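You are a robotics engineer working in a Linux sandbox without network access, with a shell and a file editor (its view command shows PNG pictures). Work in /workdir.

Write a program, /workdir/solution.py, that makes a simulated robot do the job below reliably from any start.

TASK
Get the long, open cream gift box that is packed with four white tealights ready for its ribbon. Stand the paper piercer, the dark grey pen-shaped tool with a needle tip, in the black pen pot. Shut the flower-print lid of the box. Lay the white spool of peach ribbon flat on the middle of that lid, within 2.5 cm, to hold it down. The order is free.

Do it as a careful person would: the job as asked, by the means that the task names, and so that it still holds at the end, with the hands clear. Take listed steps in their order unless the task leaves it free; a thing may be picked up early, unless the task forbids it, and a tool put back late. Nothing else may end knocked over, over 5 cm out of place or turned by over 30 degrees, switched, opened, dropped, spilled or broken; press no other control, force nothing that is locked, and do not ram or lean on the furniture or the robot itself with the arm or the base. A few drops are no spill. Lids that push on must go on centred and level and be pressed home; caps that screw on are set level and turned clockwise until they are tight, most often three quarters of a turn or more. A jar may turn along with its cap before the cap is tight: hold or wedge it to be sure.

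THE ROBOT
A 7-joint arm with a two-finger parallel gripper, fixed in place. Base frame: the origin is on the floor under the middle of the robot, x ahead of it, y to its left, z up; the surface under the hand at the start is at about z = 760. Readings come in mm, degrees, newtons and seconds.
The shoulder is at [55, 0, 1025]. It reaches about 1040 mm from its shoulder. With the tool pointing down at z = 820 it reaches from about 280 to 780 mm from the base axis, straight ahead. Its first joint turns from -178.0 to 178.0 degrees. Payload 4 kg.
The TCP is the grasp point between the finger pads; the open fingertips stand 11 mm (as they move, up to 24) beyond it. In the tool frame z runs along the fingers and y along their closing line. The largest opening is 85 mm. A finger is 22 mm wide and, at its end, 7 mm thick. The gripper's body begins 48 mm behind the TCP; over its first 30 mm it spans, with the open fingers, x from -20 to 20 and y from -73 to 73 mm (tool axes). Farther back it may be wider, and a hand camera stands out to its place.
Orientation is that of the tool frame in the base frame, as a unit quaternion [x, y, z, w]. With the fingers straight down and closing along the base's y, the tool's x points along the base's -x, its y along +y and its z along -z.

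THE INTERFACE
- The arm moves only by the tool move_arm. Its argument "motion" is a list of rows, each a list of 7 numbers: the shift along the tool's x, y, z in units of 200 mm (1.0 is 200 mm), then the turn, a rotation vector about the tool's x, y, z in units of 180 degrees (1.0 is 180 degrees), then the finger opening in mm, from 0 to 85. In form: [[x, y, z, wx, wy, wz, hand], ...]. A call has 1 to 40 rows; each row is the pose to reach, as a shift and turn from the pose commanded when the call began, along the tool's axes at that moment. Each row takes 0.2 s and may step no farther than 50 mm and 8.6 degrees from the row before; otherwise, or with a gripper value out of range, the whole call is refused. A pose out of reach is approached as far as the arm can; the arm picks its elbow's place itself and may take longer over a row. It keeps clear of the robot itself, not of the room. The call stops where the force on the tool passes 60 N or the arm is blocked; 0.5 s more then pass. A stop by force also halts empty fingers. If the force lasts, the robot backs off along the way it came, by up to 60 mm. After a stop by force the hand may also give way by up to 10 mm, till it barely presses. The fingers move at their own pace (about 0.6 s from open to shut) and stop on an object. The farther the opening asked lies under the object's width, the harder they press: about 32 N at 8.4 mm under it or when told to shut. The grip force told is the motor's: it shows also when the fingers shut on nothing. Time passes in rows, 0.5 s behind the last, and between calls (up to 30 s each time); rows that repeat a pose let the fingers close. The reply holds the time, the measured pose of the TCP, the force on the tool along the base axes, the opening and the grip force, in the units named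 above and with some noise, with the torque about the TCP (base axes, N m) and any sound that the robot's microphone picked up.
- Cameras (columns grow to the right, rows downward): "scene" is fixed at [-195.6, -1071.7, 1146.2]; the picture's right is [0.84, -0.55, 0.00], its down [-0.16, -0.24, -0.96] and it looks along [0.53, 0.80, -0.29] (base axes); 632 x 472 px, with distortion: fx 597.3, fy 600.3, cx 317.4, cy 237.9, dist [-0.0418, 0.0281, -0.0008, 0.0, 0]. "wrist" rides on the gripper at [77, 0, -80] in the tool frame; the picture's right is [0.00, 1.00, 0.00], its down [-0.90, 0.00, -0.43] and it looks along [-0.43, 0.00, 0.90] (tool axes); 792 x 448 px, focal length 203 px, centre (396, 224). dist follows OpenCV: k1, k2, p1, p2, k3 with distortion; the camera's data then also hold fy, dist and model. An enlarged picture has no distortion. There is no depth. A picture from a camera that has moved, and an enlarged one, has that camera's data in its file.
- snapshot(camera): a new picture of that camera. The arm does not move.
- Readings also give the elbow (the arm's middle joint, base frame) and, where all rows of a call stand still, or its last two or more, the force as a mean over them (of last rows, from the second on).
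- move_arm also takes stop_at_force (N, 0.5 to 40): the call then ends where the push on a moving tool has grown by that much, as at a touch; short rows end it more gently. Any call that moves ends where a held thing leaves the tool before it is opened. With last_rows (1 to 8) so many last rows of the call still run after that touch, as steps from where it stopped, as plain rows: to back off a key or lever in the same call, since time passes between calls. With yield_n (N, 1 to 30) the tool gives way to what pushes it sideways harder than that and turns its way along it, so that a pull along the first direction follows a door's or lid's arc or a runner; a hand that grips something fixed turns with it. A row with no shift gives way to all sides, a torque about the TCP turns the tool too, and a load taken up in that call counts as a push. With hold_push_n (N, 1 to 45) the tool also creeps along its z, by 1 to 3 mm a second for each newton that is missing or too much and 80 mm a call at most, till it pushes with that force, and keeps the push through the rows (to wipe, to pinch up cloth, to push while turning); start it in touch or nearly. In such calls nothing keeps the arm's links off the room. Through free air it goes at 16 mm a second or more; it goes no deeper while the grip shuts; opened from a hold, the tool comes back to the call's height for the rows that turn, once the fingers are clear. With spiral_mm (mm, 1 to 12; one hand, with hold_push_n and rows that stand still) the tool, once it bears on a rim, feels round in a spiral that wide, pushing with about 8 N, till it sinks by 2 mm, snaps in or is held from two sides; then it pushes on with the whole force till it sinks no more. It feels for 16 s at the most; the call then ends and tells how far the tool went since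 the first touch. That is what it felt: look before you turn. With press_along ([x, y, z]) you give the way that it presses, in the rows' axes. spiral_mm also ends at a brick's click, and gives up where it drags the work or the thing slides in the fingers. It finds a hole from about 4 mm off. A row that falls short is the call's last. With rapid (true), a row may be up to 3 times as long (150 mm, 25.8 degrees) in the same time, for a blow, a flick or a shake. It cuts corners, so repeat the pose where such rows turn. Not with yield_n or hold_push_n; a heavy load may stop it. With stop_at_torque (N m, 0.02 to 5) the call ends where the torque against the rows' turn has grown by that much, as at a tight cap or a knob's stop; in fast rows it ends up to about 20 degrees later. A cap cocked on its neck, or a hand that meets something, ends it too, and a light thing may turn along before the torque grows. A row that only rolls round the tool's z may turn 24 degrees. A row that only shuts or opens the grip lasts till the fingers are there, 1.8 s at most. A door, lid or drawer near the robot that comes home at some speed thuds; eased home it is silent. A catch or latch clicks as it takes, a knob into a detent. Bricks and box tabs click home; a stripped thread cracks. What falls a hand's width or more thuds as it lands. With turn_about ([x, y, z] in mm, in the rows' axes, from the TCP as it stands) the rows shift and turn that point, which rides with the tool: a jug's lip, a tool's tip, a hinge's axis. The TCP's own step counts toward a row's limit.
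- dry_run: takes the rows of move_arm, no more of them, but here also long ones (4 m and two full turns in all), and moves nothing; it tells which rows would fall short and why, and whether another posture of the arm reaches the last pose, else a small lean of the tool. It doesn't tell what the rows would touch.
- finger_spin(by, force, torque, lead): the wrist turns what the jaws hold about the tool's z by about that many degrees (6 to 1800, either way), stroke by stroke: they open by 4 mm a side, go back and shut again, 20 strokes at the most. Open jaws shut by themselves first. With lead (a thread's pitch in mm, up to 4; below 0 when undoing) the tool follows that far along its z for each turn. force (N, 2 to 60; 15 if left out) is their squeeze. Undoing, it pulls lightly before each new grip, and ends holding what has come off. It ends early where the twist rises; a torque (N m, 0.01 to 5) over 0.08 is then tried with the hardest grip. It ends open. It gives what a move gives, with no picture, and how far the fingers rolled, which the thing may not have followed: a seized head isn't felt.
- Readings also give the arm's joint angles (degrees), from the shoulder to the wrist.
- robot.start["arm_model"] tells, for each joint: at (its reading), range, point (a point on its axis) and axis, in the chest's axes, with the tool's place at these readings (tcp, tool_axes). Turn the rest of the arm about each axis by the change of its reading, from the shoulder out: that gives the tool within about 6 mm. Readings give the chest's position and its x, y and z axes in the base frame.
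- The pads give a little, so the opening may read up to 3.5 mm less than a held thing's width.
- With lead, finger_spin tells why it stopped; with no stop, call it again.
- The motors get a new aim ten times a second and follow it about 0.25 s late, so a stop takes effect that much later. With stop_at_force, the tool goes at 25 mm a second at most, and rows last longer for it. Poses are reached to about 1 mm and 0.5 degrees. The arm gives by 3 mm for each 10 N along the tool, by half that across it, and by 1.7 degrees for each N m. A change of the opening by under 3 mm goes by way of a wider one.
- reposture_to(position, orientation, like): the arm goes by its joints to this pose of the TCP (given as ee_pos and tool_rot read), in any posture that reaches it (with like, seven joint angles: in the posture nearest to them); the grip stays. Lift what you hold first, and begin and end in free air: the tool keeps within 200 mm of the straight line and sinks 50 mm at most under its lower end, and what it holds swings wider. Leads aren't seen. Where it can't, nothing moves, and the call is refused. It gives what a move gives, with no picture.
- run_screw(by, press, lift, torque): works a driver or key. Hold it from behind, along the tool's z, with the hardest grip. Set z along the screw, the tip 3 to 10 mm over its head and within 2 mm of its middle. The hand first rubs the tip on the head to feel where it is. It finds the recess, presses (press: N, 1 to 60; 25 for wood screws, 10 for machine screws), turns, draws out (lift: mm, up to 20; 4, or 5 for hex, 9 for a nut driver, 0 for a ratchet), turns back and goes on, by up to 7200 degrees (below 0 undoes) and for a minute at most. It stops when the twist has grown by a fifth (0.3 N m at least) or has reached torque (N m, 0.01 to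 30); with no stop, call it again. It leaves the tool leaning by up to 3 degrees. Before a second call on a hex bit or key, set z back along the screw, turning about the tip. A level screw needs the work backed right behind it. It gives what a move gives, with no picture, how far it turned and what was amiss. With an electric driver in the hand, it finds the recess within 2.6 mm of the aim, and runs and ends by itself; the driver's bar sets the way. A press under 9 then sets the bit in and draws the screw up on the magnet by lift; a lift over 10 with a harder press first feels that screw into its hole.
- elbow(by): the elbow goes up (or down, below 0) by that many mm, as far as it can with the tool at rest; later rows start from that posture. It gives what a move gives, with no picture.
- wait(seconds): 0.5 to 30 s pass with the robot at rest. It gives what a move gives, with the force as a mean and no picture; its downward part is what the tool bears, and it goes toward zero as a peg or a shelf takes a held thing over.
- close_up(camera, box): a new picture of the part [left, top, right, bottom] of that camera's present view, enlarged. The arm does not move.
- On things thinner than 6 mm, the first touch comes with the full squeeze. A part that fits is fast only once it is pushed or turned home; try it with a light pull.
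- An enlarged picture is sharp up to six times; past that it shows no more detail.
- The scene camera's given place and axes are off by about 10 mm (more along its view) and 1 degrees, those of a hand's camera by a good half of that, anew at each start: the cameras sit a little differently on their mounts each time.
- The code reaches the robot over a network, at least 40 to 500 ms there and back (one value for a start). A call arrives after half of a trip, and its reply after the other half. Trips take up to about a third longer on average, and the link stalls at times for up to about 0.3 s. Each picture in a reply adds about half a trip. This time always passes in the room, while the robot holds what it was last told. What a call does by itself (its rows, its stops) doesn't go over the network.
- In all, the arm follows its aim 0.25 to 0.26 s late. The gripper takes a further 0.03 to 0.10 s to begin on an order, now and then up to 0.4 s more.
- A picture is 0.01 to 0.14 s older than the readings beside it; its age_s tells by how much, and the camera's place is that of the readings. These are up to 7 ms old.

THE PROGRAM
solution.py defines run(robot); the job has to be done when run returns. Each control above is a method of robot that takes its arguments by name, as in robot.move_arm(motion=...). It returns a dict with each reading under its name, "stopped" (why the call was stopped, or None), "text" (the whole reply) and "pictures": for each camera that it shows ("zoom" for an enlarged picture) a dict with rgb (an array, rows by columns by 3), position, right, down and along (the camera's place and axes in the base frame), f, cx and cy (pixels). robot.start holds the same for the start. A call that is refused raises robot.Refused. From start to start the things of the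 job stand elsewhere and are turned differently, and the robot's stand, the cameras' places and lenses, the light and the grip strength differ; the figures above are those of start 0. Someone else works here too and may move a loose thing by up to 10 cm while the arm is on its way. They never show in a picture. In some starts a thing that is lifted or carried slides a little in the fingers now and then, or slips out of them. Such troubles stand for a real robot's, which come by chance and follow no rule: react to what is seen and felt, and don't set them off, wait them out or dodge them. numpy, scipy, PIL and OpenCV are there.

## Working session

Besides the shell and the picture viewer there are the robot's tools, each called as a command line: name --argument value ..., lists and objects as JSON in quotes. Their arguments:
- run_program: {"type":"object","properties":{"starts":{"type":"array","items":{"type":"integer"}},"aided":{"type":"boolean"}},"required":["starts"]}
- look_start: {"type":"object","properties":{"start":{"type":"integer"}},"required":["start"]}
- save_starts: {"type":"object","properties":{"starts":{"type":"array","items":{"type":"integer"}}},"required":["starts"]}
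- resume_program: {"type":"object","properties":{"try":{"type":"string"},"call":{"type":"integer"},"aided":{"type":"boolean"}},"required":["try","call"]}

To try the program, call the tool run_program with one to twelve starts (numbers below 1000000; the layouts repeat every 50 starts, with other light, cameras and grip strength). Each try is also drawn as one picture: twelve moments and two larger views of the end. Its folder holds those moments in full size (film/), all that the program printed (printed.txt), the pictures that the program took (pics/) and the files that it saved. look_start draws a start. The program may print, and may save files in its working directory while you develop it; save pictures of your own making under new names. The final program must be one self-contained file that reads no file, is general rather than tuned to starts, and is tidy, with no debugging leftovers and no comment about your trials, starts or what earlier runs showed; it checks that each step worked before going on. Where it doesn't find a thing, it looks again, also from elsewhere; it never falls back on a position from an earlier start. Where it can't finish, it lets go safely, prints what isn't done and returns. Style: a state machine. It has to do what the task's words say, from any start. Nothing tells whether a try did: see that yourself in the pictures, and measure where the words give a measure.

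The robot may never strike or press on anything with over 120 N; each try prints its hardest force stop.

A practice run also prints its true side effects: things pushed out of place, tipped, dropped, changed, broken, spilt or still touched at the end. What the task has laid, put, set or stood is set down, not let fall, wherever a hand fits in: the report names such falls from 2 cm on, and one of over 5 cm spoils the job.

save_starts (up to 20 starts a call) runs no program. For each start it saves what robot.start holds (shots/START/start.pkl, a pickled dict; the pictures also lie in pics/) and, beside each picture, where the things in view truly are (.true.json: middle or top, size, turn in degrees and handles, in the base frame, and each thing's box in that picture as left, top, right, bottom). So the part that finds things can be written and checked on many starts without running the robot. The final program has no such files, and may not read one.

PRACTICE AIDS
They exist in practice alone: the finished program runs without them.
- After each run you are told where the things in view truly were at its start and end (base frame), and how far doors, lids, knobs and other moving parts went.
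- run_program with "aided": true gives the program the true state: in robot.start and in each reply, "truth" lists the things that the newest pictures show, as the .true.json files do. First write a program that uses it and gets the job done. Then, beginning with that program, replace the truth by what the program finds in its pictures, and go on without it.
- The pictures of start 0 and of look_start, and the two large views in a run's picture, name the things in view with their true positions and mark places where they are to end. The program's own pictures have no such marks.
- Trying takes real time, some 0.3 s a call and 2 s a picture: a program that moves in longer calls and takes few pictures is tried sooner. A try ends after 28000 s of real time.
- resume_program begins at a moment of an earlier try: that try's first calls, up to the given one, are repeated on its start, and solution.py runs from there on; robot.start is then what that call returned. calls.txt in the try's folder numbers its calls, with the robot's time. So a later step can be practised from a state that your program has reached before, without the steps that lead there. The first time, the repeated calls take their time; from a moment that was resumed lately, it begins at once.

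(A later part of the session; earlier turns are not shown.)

```bash
cd /workdir && cat src/5_pot.py src/6_plan.py
```

```text
# --------------------------------------------------------------------------
# A way between the pens
# --------------------------------------------------------------------------

def backdrop_mask(view, near):
    """Where a picture shows the pale table or the wooden floor, also through the pot's mesh."""
    hue, saturation, value = cv2.split(cv2.cvtColor(cv2.GaussianBlur(view.colour, (0, 0), 0.7), cv2.COLOR_RGB2HSV))
    pale = (saturation < 0.28) & (value > 0.42)
    wooden = (abs(hue - 28) < 12) & (saturation < 0.62) & (value > 0.3)
    wire = np.ones((int(1.1 * view.focal / norm(near - view.place)) * 2 + 1,) * 2, np.uint8)
    mask = cv2.morphologyEx((pale | wooden).astype(np.uint8), cv2.MORPH_CLOSE, wire)
    return cv2.morphologyEx(mask, cv2.MORPH_OPEN, wire).astype(np.float32)


def solid_voxels(views, voxels):
    """Where something stands: there all views see one and the same colour, and no backdrop."""
    middle = voxels.mean(axis=(0, 1, 2))
    tints, things, seen = [], [], 0
    for view in views:
        colour = view.blurred(view.colour, middle, 2.0)
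        tints.append(view.sample(colour / (colour.sum(axis=2, keepdims=True) + 0.15), voxels)[0])
        backdrop, in_sight = view.sample(backdrop_mask(view, middle), voxels)
        things.append((1 - backdrop) * in_sight)
        seen = seen + in_sight
    tints, things = np.array(tints), np.array(things)
    agreeing = np.max([thing * np.sum(things * np.exp(-(norm(tints - tint) / 0.12) ** 2), axis=0)
                       for tint, thing in zip(tints, things)], axis=0)
    solidity = (agreeing - 0.5 * (seen - things.sum(axis=0))) / np.maximum(seen, 4)
    solid = ndimage.gaussian_filter(solidity, (1.6, 0.7, 0.7), mode="nearest") > 0.42
    return ndimage.binary_opening(solid, np.ones((3, 2, 2)))


@dataclass
class Pen:
    """A stick in the pot, measured from the middle of the pot's foot."""
    top: np.ndarray
    lean: np.ndarray    # its run for each mm of height
    radius: float


def find_pens(views, pot, cell=1.5):
    """The pens' parts over the rim are sought in columns that fan out as leaning pens do.

    Only a thick pen stands free of the rim. A ballpoint's bright button does not show.
    """
    apex = 150.0
    heights = np.arange(POT_HEIGHT + 12, PENS_HEIGHT + 2, 2.0)
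    columns = grid(np.zeros(3), 54, cell)
    voxels = np.array([columns * (z + apex) / (POT_HEIGHT + apex) + UP * z for z in heights])
    solid = solid_voxels(views, voxels + pot)
    taken, pens = solid[3:].any(axis=0), []
    while taken.any():
        depth = ndimage.gaussian_filter(ndimage.distance_transform_edt(taken) * cell, 0.7) * taken
        peak = np.unravel_index(depth.argmax(), depth.shape)
        from_peak = norm(columns - columns[peak])
        points = voxels[solid & (from_peak < depth[peak] + 3)]
        taken &= from_peak > depth[peak] + 5
        if len(points) < 25:
            continue
        middle, height = points.mean(axis=0), points[:, 2].max()
        off_rim = norm(middle[:2]) < POT_RADIUS - 15
        if off_rim and depth[peak] <= 5.8 and any(norm(pen.top[:2]) < POT_RADIUS - 15 for pen in pens):
            continue
        thick = off_rim or depth[peak] > 5.8
        usual_lean = UP if thick else (middle + UP * apex) / (middle[2] + apex)
        rises = points[:, 2] - middle[2]
        lean = (rises @ (points - middle) / len(points) + 300 * usual_lean) / (rises.var() + 300)
        radius, to_top = (9.5, -5) if thick else (4.0, 2) if height > 155 else (5.3, 12)
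        pens.append(Pen(middle + lean * (height + to_top - middle[2]), lean, radius))
    return pens


class PotRoom:
    """How much room the pens and the wall leave on the way down to each millimetre of the pot."""
    HALF, HEIGHT = 90, 220

    def __init__(self, pot, pens):
        self.pot = pot
        flat = grid(np.zeros(3), self.HALF, 1).astype(np.float32)
        self.room = np.empty((self.HEIGHT, *flat.shape[:2]), np.float32)
        for z in range(self.HEIGHT):
            room = np.hypot(norm(flat) - POT_RADIUS + 1, max(z - POT_HEIGHT + 2, 0)) - 2
            for pen in pens:
                over = z - (pen.top[2] - 0.6 * pen.radius)
                beside = apart(flat, pen.top + pen.lean * min(z - pen.top[2], 0))
                room = np.minimum(room, np.hypot(beside, max(over, 0)) - pen.radius)
            self.room[z] = room
        self.room = np.minimum.accumulate(self.room[::-1])[::-1]

    def at(self, offsets):
        """The room at those offsets from the middle of the pot's foot."""
        cells = np.rint(offsets).astype(np.int32) + [self.HALF, self.HALF, 0]
        x, y, z = np.moveaxis(np.clip(cells, 0, np.array(self.room.shape[::-1]) - 1), -1, 0)
        return self.room[z, y, x]


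@dataclass(frozen=True)
class BackGrip:
    """The lying piercer taken near its back end, with the fingers leaning toward its needle."""
    tilt: float

    @property
    def along(self):
        return np.array([np.cos(np.radians(self.tilt)), 0.0, np.sin(np.radians(self.tilt))])

    def point(self, from_needle):
        """Places on the held piercer's axis, in tool axes."""
        above = np.cross([0.0, 1.0, 0.0], self.along)
        pinch = np.array([-11.0, 0.0, finger_reach(2 * PIERCER_RADIUS)]) + above * (PIERCER_RADIUS - 0.5)
        return pinch + np.multiply.outer(PIERCER_LENGTH - BACK_HOLD - np.asarray(from_needle), self.along)

    def pose(self, piercer):
        axes = attitude(piercer.heading, self.tilt)
        pinch = piercer.foot - level(piercer.heading) * (BARREL_LENGTH / 2 - BACK_HOLD)
        return fingertip_pose(pinch, axes, ROUND_PIERCER, -11), axes

    def raising(self, position, heading):
        """Poses that lift the piercer a little and set the hand upright, the needle low over the table."""
        attitudes = [attitude(heading, tilt) for tilt in (self.tilt, *np.linspace(self.tilt, 0, 11))]
        lifts = [10] + [20 + ((attitudes[0] - axes) @ self.point(0))[2] for axes in attitudes[1:]]
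        return [(position + UP * lift, axes) for lift, axes in zip(lifts, attitudes)]


@dataclass
class Insertion:
    """The needle's place and the tool's axes as the fingers let go; they come from straight above."""
    grip: BackGrip
    needle: np.ndarray
    axes: np.ndarray
    room: float

    @property
    def position(self):
        return self.needle - self.axes @ self.grip.point(0)

    @property
    def hover(self):
        return self.position + UP * (TABLE + OVER_PENS - self.needle[2]), self.axes

    def approach(self, arm, start):
        """Poses that take the hand, low and upright, to the pot's side, and from there up and over the pens."""
        position, axes = self.hover
        height = start[0][2] + CLUTTER_HEIGHT - 10
        place = position + level(bearing(start[0] - position)) * min(apart(start[0], position), 150)
        beside = at_height(place, height), attitude(facing(axes) + arm.outward(place) - arm.outward(position))
        return (arm.route(start, beside, height, step=25)
                + arm.route(beside, self.hover, position[2], step=25, gaps=(-3, 60)))


def plan_insertions(arm, pens, grips):
    """Ways into the pot, the best first: clear of the pens, deep, and near the rim it will lean on."""
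    hand = hand_points(LET_GO)
    hand = hand[hand[:, 2] > -85]
    stations = np.arange(0.0, PIERCER_LENGTH, 4.0)
    radii = np.concatenate([np.zeros(len(hand)), np.interp(stations, [0, 21, 22, 45], [0.5, 0.5, 3, 5]) - 2])
    gaps = np.arange(NEEDLE_GAP - 3, 0, -4)
    spots = np.array([(x, y, POT_FLOOR + z) for x, y, z in product(range(-15, 16, 3), range(-15, 16, 3), gaps)
                      if np.hypot(x, y) <= 15], np.float32)
    plans = []
    for grip, heading, lean in product(grips, range(0, 360, 10), (0, 3, 6, 10)):
        axes = attitude(heading, grip.tilt - 90 + lean)
        position = pens.pot - axes @ grip.point(0)
        strain = max(arm.strain(position + UP * z, axes) for z in (POT_FLOOR + 15, 100, OVER_PENS))
        if strain == np.inf:
            continue
        offsets = ((np.vstack([hand, grip.point(stations)]) - grip.point(0)) @ axes.T).astype(np.float32)
        near = pens.at(offsets + UP * 15) < 22
        room = (pens.at(offsets[near] + spots[:, None]) - radii[near]).min(axis=1, initial=20)
        toward_rim = -spots @ level(heading) if lean > 0 else -norm(spots[:, :2])
        merit = np.minimum(room, PEN_CLEARANCE) - 0.05 * spots[:, 2] + 0.06 * toward_rim - 0.2 * strain
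        best = merit.argmax()
        plan = Insertion(grip, pens.pot + spots[best], axes, room[best])
        if arm.strain(*plan.hover) < np.inf:
            plans.append((merit[best], plan))
    return [plan for _, plan in sorted(plans, key=lambda entry: -entry[0])]


# --------------------------------------------------------------------------
# Choosing grips
# --------------------------------------------------------------------------

def placed_hand(pose, opening):
    """Points of the hand and of the wrist's underside at that pose."""
    position, axes = pose
    wrist = HAND_SPHERES[2:, :3] @ axes.T - np.outer(HAND_SPHERES[2:, 3], UP)
    return np.vstack([hand_points(opening)[::3] @ axes.T, wrist]) + position


def cheapest(options, what):
    """Of (cost, option) pairs, the option with the least finite cost."""
    cost, option = min(options, key=lambda entry: entry[0], default=(np.inf, None))
    if cost == np.inf:
        raise Setback(f"there is no way to {what}")
    return option


def plan_lid_push(arm, box, hinge_side):
    """Poses for the shut fingertips: down behind the open lid, then round its hinge onto the box."""
    back = level(hinge_side)
    hinge = box.foot + back * BOX_WIDTH / 2 + UP * BOX_HEIGHT
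    places = [hinge + back * 36 + UP * 70, hinge + back * 36 + UP * 24]
    for angle in np.radians(np.arange(115, 4, -5)):
        places.append(hinge + 30 * (UP * np.sin(angle) - back * np.cos(angle)) + back * np.sin(angle) + UP * np.cos(angle))
    options = []
    for (side, tilt), shift in product([(180, 0), *product([0], range(0, 41, 5))], (0, -25, 25, -50, 50)):
        axes, aside = attitude(hinge_side + side, tilt), level(hinge_side + 90) * shift
        poses = [(fingertip_pose(place + aside, axes, 0, 11 if side else -11), axes) for place in places]
        options.append((arm.effort(poses[::4], 0) + (tilt / 20) ** 2 + side / 180 + abs(shift) / 15, poses))
    return cheapest(options, "reach the lid")


def plan_top_grip(arm, table, piercer, failed):
    """A pose with the fingers on both sides of the barrel, clear of its neighbours."""
    options = []
    for shift, side, tilt in product(range(-32, 33, 8), (0, 180), range(-30, 51, 5)):
        axes = attitude(piercer.heading + side, tilt)
        spot = piercer.foot + level(piercer.heading) * shift
        position = fingertip_pose(spot, axes, ROUND_PIERCER, -np.clip(tilt, -11, 11))
        cost = (arm.effort([(position, axes), (position + UP * 50, axes)], ROUND_PIERCER) + (tilt / 25) ** 2
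                + abs(shift) / 30 + table.crowding(placed_hand((position, axes), ROUND_PIERCER), -3) / 2
                + 3 * sum(apart(position, place) < 14 for place in failed))
        options.append((cost, (position, axes)))
    return cheapest(options, "reach the piercer")


def plan_roll(arm, table, piercer):
    """The way off the piercer's more crowded side, and a pose of the shut fingers for rolling it that way."""
    barrel = piercer.foot + np.outer(np.arange(-40, 41, 10), level(piercer.heading))
    away = max((piercer.heading + 90, piercer.heading - 90), key=lambda way: table.room(barrel + level(way) * 26).mean())
    options = []
    for side, tilt, shift in product((0, 180), range(0, 21, 5), (0, -20, 20)):
        axes = attitude(away + side, tilt)
        pose = fingertip_pose(piercer.foot + level(piercer.heading) * shift, axes, 0), axes
        options.append((arm.effort([pose], 0) + (tilt / 5) ** 2 + abs(shift) / 10, pose))
    return level(away), cheapest(options, "roll the piercer into the open")


def back_grip_cost(arm, table, insertion, piercer, margin):
    """How awkward it is to take the piercer by its back end as it lies, and to bring it over the pot."""
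    grip = insertion.grip
    position, axes = grip.pose(piercer)
    body = grip.point(np.arange(0, PIERCER_LENGTH, 20.0)) @ axes.T + position
    if table.crowding(np.vstack([body, placed_hand((position, axes), ROUND_PIERCER)]), margin) > 0:
        return np.inf
    raising = grip.raising(position, piercer.heading)
    cost = arm.effort([(position, axes), (position + UP * 50, axes), *raising[3::4]], ROUND_PIERCER, 5 + margin)
    if cost == np.inf:
        return cost
    return cost + max(arm.strain(*pose) for pose in insertion.approach(arm, raising[-1]))


def moved_along(pose, before, after):
    """The tool's pose when the thing in its grip has gone from one place to another."""
    spin = turn(UP, after.heading - before.heading)
    return after.foot + spin @ (pose[0] - before.foot), spin @ pose[1]


def plan_staging(arm, table, insertion, piercer, top_grip):
    """A bare place for the piercer, and a heading there, at which its back end can be taken."""
    spots = table.points[::7, ::7].reshape(-1, 3)
    spots = spots[(table.room(spots) > 50) & (apart(spots, arm.pot) > 150) & (apart(spots, arm.pot) < 480)]
    rough = []
    for spot, heading in product(spots, range(0, 360, 15)):
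        if table.room(spot + np.outer([-190, -130, -65, 80], level(heading))).min() > 35:
            staged = Sighting(PIERCER, at_height(spot, TABLE), heading)
            cost = (arm.strain(*insertion.grip.pose(staged)) + arm.strain(*moved_along(top_grip, piercer, staged))
                    + apart(spot, piercer.foot) / 300 + apart(spot, arm.pot) / 400 - min(table.room(spot), 130) / 100)
            if cost < np.inf:
                rough.append((cost, staged))
    options = []
    for cost, staged in sorted(rough, key=lambda entry: entry[0]):
        laying = moved_along(top_grip, piercer, staged)
        cost += arm.effort([laying], ROUND_PIERCER, 45)
        if cost < np.inf:
            cost += back_grip_cost(arm, table, insertion, staged, 25)
        if cost < np.inf:
            way = arm.route(top_grip, laying, top_grip[0][2] + CLUTTER_HEIGHT)
            cost += max(arm.strain(*pose) + (pose[0][2] - TABLE) / 60 for pose in way)
        if cost < np.inf:
            options.append((cost, staged))
        if len(options) == 25:
            break
    return cheapest(options, "lay the piercer ready")


@dataclass(frozen=True)
class SpoolGrip:
    """The lying spool taken across its rim."""
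    heading: float
    tilt: float

    def pose(self, foot, spin=0.0):
        """The fingertips' lowest corners level with that foot, the pads beside its middle."""
        axes, edge = attitude(self.heading + spin, self.tilt), min(self.tilt / 2, 7)
        return fingertip_pose(foot, axes, OPEN, -edge) + UP * np.sin(np.radians(self.tilt)) * (11 - edge), axes

    def entry(self, foot):
        """The open fingers barely span the spool, so they come down behind its middle and slide in."""
        return self.pose(foot - level(self.heading) * 28 + UP * 7)


@dataclass
class Winding:
    """A clockwise turn that frees the spool from the pad's edge.

    It winds the ribbon in while a finger swings round and wedges the pad off. Rolling along
    the edge at first, and drawing away from it later, keeps the pad from being shoved far.
    """
    sweep: float
    roll: np.ndarray
    draw: np.ndarray

    def shift(self, angle):
        return self.roll * min(angle / 60, 1) + self.draw * np.clip((angle - 45) / 45, 0, 1)

    def poses(self, grip, foot, step):
        return [grip.pose(foot + self.shift(angle), -angle) for angle in [*np.arange(step, self.sweep, step), self.sweep]]


def away_from_pad(pad, spool, margin):
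    """The way off the pad's edge if that may be caught between the spool's flanges, else None.

    A spool that overlaps the pad further than its wound ribbon allows lies on top of it.
    """
    if spool.foot[2] > TABLE + PAD_HEIGHT or not 26 < beyond_pad(pad, spool.foot) < SPOOL_RADIUS + margin:
        return None
    return level(max(range(0, 360, 2), key=lambda heading: beyond_pad(pad, spool.foot + level(heading))))


def plan_levelling(arm, spool):
    """A pose of the shut fingers just beyond the leaning spool's high rim."""
    options = []
    for heading, tilt in product(range(0, 360, 30), range(0, 31, 10)):
        axes = attitude(heading, tilt)
        pose = fingertip_pose(spool.foot + level(spool.heading) * (SPOOL_RADIUS + 14), axes, 0), axes
        options.append((arm.effort([pose], 0) + (tilt / 10) ** 2, pose))
    return cheapest(options, "push the spool level")


def layings(arm, tilt, box):
    """Grips of that tilt over the lid, and their costs; the fingers had best be beside the box."""
    for heading in range(0, 360, 10):
        grip = SpoolGrip(heading, tilt)
        yield (arm.effort([grip.pose(box.foot + UP * BOX_HEIGHT)], OPEN, 0)
               - (level(heading) @ level(box.heading)) ** 2), grip


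class SpoolPlanner:
    """Chooses how to take the spool, given what lies round it and where it has to go."""
    TILTS = range(0, 56, 5)

    def __init__(self, arm, table, pad, spool, box, failed):
        self.arm, self.table, self.pad, self.foot, self.failed = arm, table, pad, spool.foot, failed
        self.laying_costs = {tilt: min(cost for cost, _ in layings(arm, tilt, box)) for tilt in self.TILTS}

    def crowding(self, poses):
        return max(self.table.crowding(placed_hand(pose, OPEN), -3) for pose in poses)

    def grip_cost(self, grip):
        """How awkward a grip is, and how near it brings the fingers to the spool's neighbours and the pad's edge."""
        poses = [grip.entry(self.foot), grip.pose(self.foot)]
        cost = (self.arm.effort([*poses, grip.entry(self.foot + UP * 45)], OPEN)
                + self.laying_costs[grip.tilt] + (grip.tilt / 25) ** 2)
        if cost == np.inf:
            return cost
        fingertips = self.foot + np.outer([-46, 46], level(grip.heading + 90))
        on_pad = self.foot[2] < TABLE + 3 and beyond_pad(self.pad, fingertips).min() < 15
        return (cost + self.crowding(poses) / 2 + 10 * on_pad
                + 4 * sum(abs(wrap(grip.heading - other.heading)) < 25 for other in self.failed))

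    def plain_grip(self):
        grips = [SpoolGrip(heading, tilt) for heading, tilt in product(range(0, 360, 10), self.TILTS)]
        return cheapest([(self.grip_cost(grip), grip) for grip in grips], "reach the spool")

    def grip_and_winding(self, away):
        """A grip, skewed from the way off the pad, and a turn that brings a finger far round to the edge."""
        options = []
        for side, skew, tilt in product((0, 180), (18, 0, -18, 50, 90), self.TILTS):
            grip = SpoolGrip(bearing(away) + side + skew, tilt)
            grip_cost = self.grip_cost(grip)
            longest = wrap(grip.heading - self.arm.outward(self.foot)) + WRIST_TURN
            for end, roll, draw in product((120, 100, 80, 70, 62, 56, 50, 40), (25, 12, 0), (8, 0)):
                winding = Winding(skew + end, np.cross(away, UP) * roll, away * draw)
                cost = grip_cost if winding.sweep < longest else np.inf
                if cost < np.inf:
                    cost += self.arm.effort(winding.poses(grip, self.foot, 90), OPEN)
                if cost < np.inf:
                    cost += (self.crowding(winding.poses(grip, self.foot, 20))
                             + self.table.crowding(ring(self.foot + winding.shift(90), SPOOL_RADIUS), -3)) / 3
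                    cost += (140 - winding.sweep) / 20 + max(70 - end, 0) / 3 + (25 - roll) / 20 + (8 - draw) / 30
                options.append((cost, (grip, winding)))
        return cheapest(options, "free the spool from the pad")


def plan_draw(arm, grip, away):
    """Poses that draw the raised spool far off the pad's edge; the hand may lean further to gain reach."""
    heading, options = facing(arm.axes), []
    for length, veer, swing, lean in product(range(20, 161, 20), (0, -20, 20), range(0, 91, 15), range(0, 31, 10)):
        end = (arm.position + level(bearing(away) + veer) * length,
               attitude(heading + swing, min(grip.tilt + lean, 70)))
        cost = arm.effort([end], OPEN)
        if cost < np.inf:
            cost += arm.effort(arm.leg(arm.pose, end, 60, 30), OPEN)
        options.append((cost / 2 + (160 - length) / 20 + (veer / 18) ** 2 + swing / 60 + lean / 20, end))
    return arm.leg(arm.pose, cheapest(options, "draw the ribbon out"), 5)


def plan_lid_view(arm, grip, box):
    """A pose beside the box from which the camera sees both its ends past the held spool."""
    tilt, ends, options = max(grip.tilt, 15), list(layings(arm, grip.tilt, box)), []
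    for heading in range(0, 360, 10):
        pose = SpoolGrip(heading, tilt).pose(at_height(box.foot - level(heading) * (80 + tilt / 2), SPOOL_CARRY))
        cost = (arm.effort([pose], OPEN) + 3 * (level(heading) @ level(box.heading)) ** 4
                + min(cost + (wrap(end.heading - heading) / 90) ** 2 for cost, end in ends))
        options.append((cost + arm.low_route_cost(*pose) if cost < np.inf else cost, pose))
    return cheapest(options, "see the lid")


def plan_laying(arm, grip, box):
    over_lid = at_height(box.foot, SPOOL_CARRY)
    return cheapest([(cost + (wrap(end.heading - facing(arm.axes)) / 120) ** 2 + arm.low_route_cost(*end.pose(over_lid)), end)
                     for cost, end in layings(arm, grip.tilt, box) if cost < np.inf], "bring the spool over the lid")
```

```bash
cd /workdir && cat src/7_job.py
```

```text
# --------------------------------------------------------------------------
# The state machine
# --------------------------------------------------------------------------

SURVEY = "surveying the table"
LID = "shutting the lid"
PIERCER_IN_POT = "standing the piercer in the pot"
SPOOL_ON_LID = "laying the spool on the lid"
PATIENCE = {SURVEY: 4, LID: 6, PIERCER_IN_POT: 16, SPOOL_ON_LID: 10}


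def needle_end(piercer, views):
    """How clearly the needle shows, and the heading of the end at which it does."""
    return max((needle_evidence(views, piercer, heading), heading)
               for heading in (piercer.heading, piercer.heading + 180))


def is_box(sighting, views):
    return sighting.look is OPEN_BOX or 0.015 < flower_share(views, sighting) < 0.25


def is_piercer(sighting, views):
    """Dark edges look much like its barrel, so a poorer likeness needs a clearer needle and ends."""
    details = np.minimum([needle_end(sighting, views)[0], cap_evidence(views, sighting)], 0.12)
    return sighting.likeness + 2 * details.sum() > 0.97


def is_spool(sighting, views):
    return sighting.likeness > 0.6 or ribbon_share(views, sighting) > 0.12


class Job:
    """Each state is a method that returns the next one. A setback leads to `recover`."""

    def __init__(self, robot):
        self.robot = robot
        self.arm = Arm(robot)
        self.eye = Eye(robot, self.arm)
        self.scout = Scout(self.arm, self.eye)
        self.step, self.done, self.setbacks = SURVEY, set(), Counter()
        self.box = self.piercer = self.spool = None
        self.hinge_side = None
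        self.whole_table = self.nearby = None
        self.insertion = self.spool_grip = None
        self.just_shifted = self.hemmed_in = self.left_over_pot = False
        self.in_hand = None         # the look of what is held, and the pose at which it was taken
        self.failed_pinches, self.failed_insertions, self.failed_spool_grips = [], [], []

    def run(self):
        state = self.choose_step
        while state and self.setbacks.total() <= sum(PATIENCE.values()):
            try:
                state = state()
            except (Setback, self.robot.Refused) as trouble:
                print(f"While {self.step}: {trouble}.")
                self.setbacks[self.step] += 1
                state = self.recover
        undone = [step for step in (LID, PIERCER_IN_POT, SPOOL_ON_LID) if step not in self.done]
        print(f"Not done: {'; '.join(undone)}." if undone else "The box is ready for its ribbon.")

    # ---- between the steps

    def choose_step(self):
        """The first step that is still to do, has what it needs, and has not been given up."""
        for step, needs, state in ((SURVEY, set(), self.survey),
                                   (LID, {SURVEY}, self.shut_lid),
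                                   (PIERCER_IN_POT, {SURVEY}, self.measure_pot),
                                   (SPOOL_ON_LID, {LID}, self.find_spool)):
            if step not in self.done and needs <= self.done and self.setbacks[step] < PATIENCE[step]:
                self.step = step
                return state
        return self.withdraw

    def step_done(self):
        self.done.add(self.step)
        return self.choose_step

    def recover(self):
        """Put back whatever is still held, or note where it was lost, and clear the hand."""
        arm = self.arm
        if self.in_hand:
            look, (position, axes) = self.in_hand
            if arm.holding and apart(arm.position, position) + angle_between(arm.axes, axes) > 5:
                arm.follow(arm.low_route(position + UP * (CLUTTER_HEIGHT - 4), axes))
            if arm.holding:
                arm.touch(position - UP * 5, axes, force=5, step=4)
            self.scout.places[look.name] = at_height(arm.position, TABLE + 3)
        self.release(OPEN if arm.opening > ROUND_PIERCER else ROUND_PIERCER, UP * 50)
        self.just_shifted = False
        arm.unwind()
        return self.choose_step

    def withdraw(self):
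        self.arm.unwind()

    def release(self, opening, retreat):
        self.arm.fingers(opening)
        self.in_hand, self.arm.load = None, np.zeros((0, 4))
        self.arm.move(self.arm.position + retreat, step=7)
        self.arm.opening = OPEN

    def confirm_place(self, sighting, half, least_likeness, along, across):
        """A last look, from right where the hand is, that the thing is still within those bounds."""
        view = self.eye.picture(ring(sighting.foot + UP * sighting.look.height, half))
        seen = refine(sighting, [view])
        if seen.likeness < least_likeness or np.any(abs(sighting.offsets(seen.foot)[:2]) > [along, across]):
            raise Setback(f"the {sighting.look.name} is no longer where it was")

    # ---- getting to know the table

    def survey(self):
        """Picture the table, learn the camera's seat over the box, and find the pad and the pot."""
        arm, eye, scout = self.arm, self.eye, self.scout
        scout.survey()
        box, overview = max(((search(OPEN_BOX, [view], *scout.area, 3.0)[0], view) for view in scout.overviews),
                            key=lambda pair: pair[0].likeness)
        out = arm.outward(box.foot)
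        views = [eye.look(box.foot, UP * 330 + level(out + side) * 80 - level(out) * 40, 200, turned)
                 for turned, side in ((70, -100), (0, 180), (-70, 100))]
        if not eye.calibrate([overview, *views], box.foot):
            raise Setback("the pictures do not agree")
        box = refine(search(OPEN_BOX, views, box.foot, 110, 2.5)[0], views)
        if box.likeness < OPEN_BOX.enough:
            raise Setback("the gift box was not found")
        eye.correct_depth(box.foot[2] - TABLE - PAD_HEIGHT)
        scout.places[OPEN_BOX.name] = box.foot
        scout.find_pad(box.foot)
        self.find_pot()
        return self.step_done

    def find_pot(self, half=90.0):
        self.arm.pot = None
        pot, views = self.scout.locate(POT_RIM, half=half)
        self.arm.pot = at_height(pot.foot, TABLE)
        return views

    # ---- the lid

    def lid_is_shut(self):
        """Find the box and the side of its hinge, and tell whether the lid lies flat on it."""
        box, views = self.scout.locate(OPEN_BOX, SHUT_BOX, confirm=is_box)
        sides = (box.heading + 90, box.heading - 90)
        if box.look is OPEN_BOX:
            self.eye.calibrate(views, box.foot)
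            box = refine(box, views)
            self.hinge_side = max(sides, key=lambda side: lid_evidence(views, box, side))
        else:
            known = self.arm.outward(box.foot) if self.hinge_side is None else self.hinge_side
            self.hinge_side = min(sides, key=lambda side: abs(wrap(side - known)))
        self.box = self.scout.settled(box, BOX_HEIGHT)
        return box.look is SHUT_BOX and box.foot[2] < self.box.foot[2] + 4

    def shut_lid(self):
        if self.lid_is_shut():
            return self.step_done
        arm = self.arm
        hover, behind, *arc = plan_lid_push(arm, self.box, self.hinge_side)
        arm.opening = 0
        arm.travel(*hover)
        if arm.touch(*behind, step=5):
            raise Setback("something is in the way behind the lid")
        arm.follow(arc, stop_at_force=5)
        arm.touch(arm.position - UP * 8, step=1.5)
        self.release(0, UP * 50)
        return self.check_lid

    def check_lid(self):
        if not self.lid_is_shut():
            raise Setback("the lid is not shut")
        return self.step_done

    # ---- the piercer

    def measure_pot(self):
        """See the pens from several sides, and choose a way between them."""
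        if self.insertion is None:
            arm = self.arm
            views = self.find_pot()[:1]
            out, middle = arm.outward(arm.pot), arm.pot + UP * 115
            views += [self.eye.look(middle, UP * 200 + level(out + side) * 150, 90) for side in range(110, 251, 35)]
            arm.pot = at_height(refine(Sighting(POT_RIM, arm.pot, 0.0), views).foot, TABLE)
            plans = plan_insertions(arm, PotRoom(arm.pot, find_pens(views, arm.pot)), (BackGrip(60), BackGrip(50)))
            self.insertion = cheapest(
                [(rank + 1000 * sum(angle_between(plan.axes, axes) < 25 for axes in self.failed_insertions), plan)
                 for rank, plan in enumerate(plans)], "reach into the pot")
        return self.find_piercer

    def find_piercer(self):
        """Find it, and decide whether it can be taken by its back end as it lies."""
        arm, scout = self.arm, self.scout
        try:
            piercer, views = scout.locate(PIERCER, half=110, confirm=is_piercer)
        except Setback:
            if self.left_over_pot:
                print("The piercer left the fingers over the pot and lies nowhere on the table.")
                return self.step_done
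            raise
        self.left_over_pot = False
        evidence, heading = needle_end(piercer, views)
        piercer = self.piercer = scout.settled(replace(piercer, heading=heading), 4)
        self.nearby = TableMap(views, piercer.foot, 130, 2.0, 0.16)
        self.nearby.mark(bare=beside_piercer(piercer, self.nearby.points) < 16)
        table = self.whole_table = TableMap(scout.overviews, *scout.area, 4.0, 0.09)
        blocked = np.any([apart(table.points, place) < 25 for place in self.failed_pinches], axis=0)
        table.mark(bare=beside_piercer(piercer, table.points) < 22, taken=blocked | (beyond_pad(scout.pad, table.points) < 0))
        if self.hemmed_in:
            return self.roll_piercer
        if evidence > 0.02 and back_grip_cost(arm, table, self.insertion, piercer, 10) < np.inf:
            return self.take_piercer
        if self.just_shifted:
            raise Setback("the piercer does not lie ready")
        return self.shift_piercer

    def roll_piercer(self):
        """Stroke it from above, away from the neighbour that has left the fingers no room."""
        arm, self.hemmed_in = self.arm, False
        away, (position, axes) = plan_roll(arm, self.nearby, self.piercer)
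        arm.opening = 0
        for _ in range(4):
            arm.travel(position + UP * 35, axes, TABLE + 90)
            arm.touch(position - UP * 5, step=4)
            if arm.position[2] > position[2] + 2 * PIERCER_RADIUS + 3:
                position = position + away * 4
            else:
                arm.touch(arm.position + away * 22, force=6, step=4)
        self.scout.places[PIERCER.name] = self.piercer.foot + away * 25
        self.release(0, UP * 50)
        return self.find_piercer

    def pinch_piercer(self, position, axes):
        arm = self.arm
        arm.opening = ROUND_PIERCER
        arm.travel(position + UP * 45, axes, TABLE + 130)
        self.confirm_place(self.piercer, 80, 0.7 * self.piercer.likeness, along=9, across=4.5)
        if not arm.touch(position + UP * 10, step=5):
            arm.touch(position - UP * 7)
        if arm.position[2] > position[2] + 6:
            self.failed_pinches.append(position)
            self.hemmed_in = True
            raise Setback("something is in the way of the fingers")
        if not 7 < arm.fingers(0) < 13:
            self.failed_pinches.append(position)
            raise Setback("the fingers missed the piercer")
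        self.in_hand = PIERCER, arm.pose

    def shift_piercer(self):
        """Take it from above, and lay it where the hand can come at its back end."""
        arm = self.arm
        top_grip = plan_top_grip(arm, self.nearby, self.piercer, self.failed_pinches)
        try:
            staged = plan_staging(arm, self.whole_table, self.insertion, self.piercer, top_grip)
        except Setback:
            self.failed_insertions.append(self.insertion.axes)
            self.insertion = None
            raise
        self.pinch_piercer(*top_grip)
        ends = self.piercer.foot + np.outer([-45, 0, 60], level(self.piercer.heading))
        arm.load = np.column_stack([(ends - arm.position) @ arm.axes, [18] * 3])
        position, axes = moved_along(top_grip, self.piercer, staged)
        arm.carry(arm.route(arm.pose, (position + UP * 20, axes), arm.position[2] + CLUTTER_HEIGHT - 4, 25))
        arm.touch(position - UP * 7)
        self.scout.places[PIERCER.name] = at_height(staged.foot, TABLE)
        self.release(ROUND_PIERCER, UP * 50)
        self.just_shifted = True
        return self.find_piercer

    def piercer_mark(self):
        """How far from the fingers the piercer's dark section seems to end; any slip changes that."""
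        position, axes = self.arm.pose
        axis = self.insertion.grip.point(np.arange(85.0, -20.0, -1.0)) @ axes.T + position
        return slip_mark(self.eye.picture(axis), axis, axes[:, 1])

    def take_piercer(self):
        """Take it by its back end and bring it upright over the pot."""
        arm, grip = self.arm, self.insertion.grip
        self.pinch_piercer(*grip.pose(self.piercer))
        arm.load = np.array([(*grip.point(0), 8), (*grip.point(60), 10)])
        mark = self.piercer_mark()
        raising = grip.raising(arm.position, self.piercer.heading)
        for poses in (raising, self.insertion.approach(arm, raising[-1])):
            arm.carry(poses)
            if abs(self.piercer_mark() - mark) > 6:
                raise Setback("the piercer has slid in the fingers")
        self.left_over_pot = True
        return self.stand_piercer

    def stand_piercer(self):
        """Lower it between the pens as far as the hand fits in, and let go."""
        arm, pot = self.arm, Sighting(POT_RIM, self.arm.pot, 0.0)
        plan, self.insertion = self.insertion, None
        try:
            self.confirm_place(pot, 70, 0.33, along=5, across=5)
            if arm.touch(plan.position + UP * 15, plan.axes, step=4) or arm.touch(plan.position, plan.axes, step=1.5):
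                arm.move(arm.position + UP * 3)
            if not arm.holding:
                raise Setback("what was held slipped out")
            if plan.needle[2] + arm.position[2] - plan.position[2] > TABLE + POT_FLOOR + NEEDLE_GAP + 2:
                self.failed_insertions.append(plan.axes)
                raise Setback("the pens are in the way")
            self.confirm_place(pot, 65, 0.2, along=12, across=12)
        except Setback:
            arm.move(at_height(arm.position, plan.hover[0][2]), step=10)
            arm.pot = None
            raise
        self.release(LET_GO, UP * 90)
        return self.check_pot

    def check_pot(self):
        """The pot must stand upright, and no piercer may lie beside it."""
        views = self.find_pot(half=130)
        for stray in close_sightings([PIERCER], views, self.arm.pot, 110):
            if is_piercer(stray, views):
                self.scout.places[PIERCER.name] = stray.foot
                raise Setback("the piercer lies outside the pot")
        return self.step_done

    # ---- the spool

    def find_spool(self):
        scout = self.scout
        if self.arm.pot is None:
            self.find_pot()
        self.arm.unwind()
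        scout.find_pad(scout.pad.foot)
        spool, views = scout.locate(SPOOL, half=135, confirm=is_spool)
        self.spool = scout.settled(spool, 5)
        self.nearby = TableMap(views, spool.foot, 140, 2.0, 0.16)
        self.nearby.mark(bare=apart(self.nearby.points, spool.foot) < SPOOL_RADIUS + 9)
        return self.level_spool if spool.slope else self.take_spool

    def level_spool(self):
        """Push at its high rim until it has slid off what it leans on."""
        arm, downhill = self.arm, -level(self.spool.heading)
        position, axes = plan_levelling(arm, self.spool)
        arm.opening = 0
        arm.travel(position + UP * 60, axes, TABLE + 110)
        arm.touch(position, step=4)
        arm.move(arm.position + UP * 3)
        arm.touch(arm.position + downhill * 70, force=6, step=4)
        self.scout.places[SPOOL.name] = self.spool.foot + downhill * 45
        raise Setback("the spool did not lie flat")

    def grasp_spool(self, grip):
        """Close the fingers on it; tell where its foot is, seen from the hand's true place."""
        arm, spool = self.arm, self.spool
        entry, axes = grip.entry(spool.foot)
        position = grip.pose(spool.foot)[0]
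        arm.travel(entry + UP * 45, axes, TABLE + 110)
        self.confirm_place(spool, 70, 0.65 * spool.likeness, along=4.5, across=4.5)
        self.spool_grip = grip
        self.failed_spool_grips.append(grip)
        if arm.touch(entry, step=5) and arm.position[2] > entry[2] + 2:
            raise Setback("something is in the way of the fingers")
        arm.touch(at_height(position, entry[2]), force=8, step=4)
        arm.touch(position - UP * 2, step=1.5)
        arm.move(at_height(position, arm.position[2] + 1))
        if not 79 < arm.fingers(ON_SPOOL) < 84.5:
            raise Setback("the fingers missed the spool")
        self.in_hand = SPOOL, arm.pose
        arm.load = np.array([(*(spool.foot + UP * 6 - arm.position) @ arm.axes, SPOOL_RADIUS)])
        return spool.foot + arm.position - position

    def take_spool(self):
        """Take it, free it if it lies against the pad, and feel that it comes up alone."""
        arm, pad, failed = self.arm, self.scout.pad, self.failed_spool_grips
        planner = SpoolPlanner(arm, self.nearby, pad, self.spool, self.box, failed)
        away = away_from_pad(pad, self.spool, 2 + 2 * len(failed))
        if away is None:
            self.grasp_spool(planner.plain_grip())
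        else:
            grip, winding = planner.grip_and_winding(away)
            freed = arm.follow(winding.poses(grip, self.grasp_spool(grip), 3), stop_at_force=20)
            self.in_hand = SPOOL, arm.pose
            if not freed:
                raise Setback("the spool does not come off the pad's edge")
        arm.carry(arm.leg(arm.pose, (arm.position + UP * 22, arm.axes), 5))
        if arm.weight() > 2.4:
            arm.move(*self.in_hand[1], step=5)
            raise Setback("the pad comes up with the spool")
        arm.carry(arm.leg(arm.pose, (arm.position + UP * (SPOOL_CARRY - self.spool.foot[2] - 22), arm.axes), 10))
        if away is not None:
            arm.follow(plan_draw(arm, self.spool_grip, away), stop_at_force=8)
        failed.pop()
        return self.bring_spool

    def bring_spool(self):
        """Carry it beside the box, and see once more where that stands."""
        arm, box = self.arm, self.box
        arm.carry(arm.low_route(*plan_lid_view(arm, self.spool_grip, box)))
        rim = ring(np.zeros(3), SPOOL_RADIUS + 4)
        held = arm.load[0, :3] + np.vstack([rim + UP * 9, rim - UP * 9]) @ attitude(0, self.spool_grip.tilt)
        view = self.eye.picture(ring(box.foot + UP * BOX_HEIGHT, 135), [held])
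        seen = max((refine(replace(box, foot=foot), [view]) for foot in grid(box.foot, 32, 16).reshape(-1, 3)),
                   key=lambda sighting: sighting.likeness - apart(sighting.foot, box.foot) / 700)
        if seen.likeness < SHUT_BOX.enough:
            self.done.discard(LID)
            raise Setback("the shut box is no longer where it was")
        self.box = seen
        return self.lay_spool

    def lay_spool(self):
        """Lower it onto the middle of the lid by touch."""
        arm, box = self.arm, self.box
        grip, lid = plan_laying(arm, self.spool_grip, box), box.foot + UP * BOX_HEIGHT
        position, axes = grip.pose(lid)
        arm.carry(arm.low_route(position + UP * 18, axes))
        if not arm.touch(position - UP * 9) or arm.position[2] > position[2] + 14:
            arm.move(position + UP * 30)
            raise Setback("the spool does not meet the lid")
        self.scout.places.update({SPOOL.name: lid, SHUT_BOX.name: box.foot})
        self.release(OPEN, (UP - level(grip.heading)) * 25)
        return self.check_spool

    def check_spool(self):
        """The spool must lie on the middle of the lid, and the lid flat on the box."""
        spool, views = self.scout.locate(SPOOL, half=125, confirm=is_spool)
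        boxes = close_sightings([BOX_ENDS], views, self.box.foot, 45)
        if not boxes:
            raise Setback("the shut lid does not show under the spool")
        along, across, height = boxes[0].offsets(spool.foot)
        if abs(along) > 15 or abs(across) > 10 or abs(height - BOX_HEIGHT) > 9 or spool.slope:
            raise Setback("the spool does not lie flat on the middle of the lid")
        return self.step_done


def run(robot):
    Job(robot).run()
```

```bash
cd /workdir && ls runs/049_start105 runs/049_start105/film; cat runs/049_start105/printed.txt; cat runs/049_start109/printed.txt
```

```text
runs/049_start105:
calls.txt
film
film.png
log.pkl
pics
printed.txt
solution.py
trace.txt

runs/049_start105/film:
00_0s.png
01_17s.png
02_33s.png
03_58s.png
04_79s.png
05_105s.png
06_119s.png
07_161s.png
08_199s.png
09_240s.png
10_267s.png
11_314s.png
The box is ready for its ribbon.
While laying the spool on the lid: the shut lid does not show under the spool.
The box is ready for its ribbon.
```

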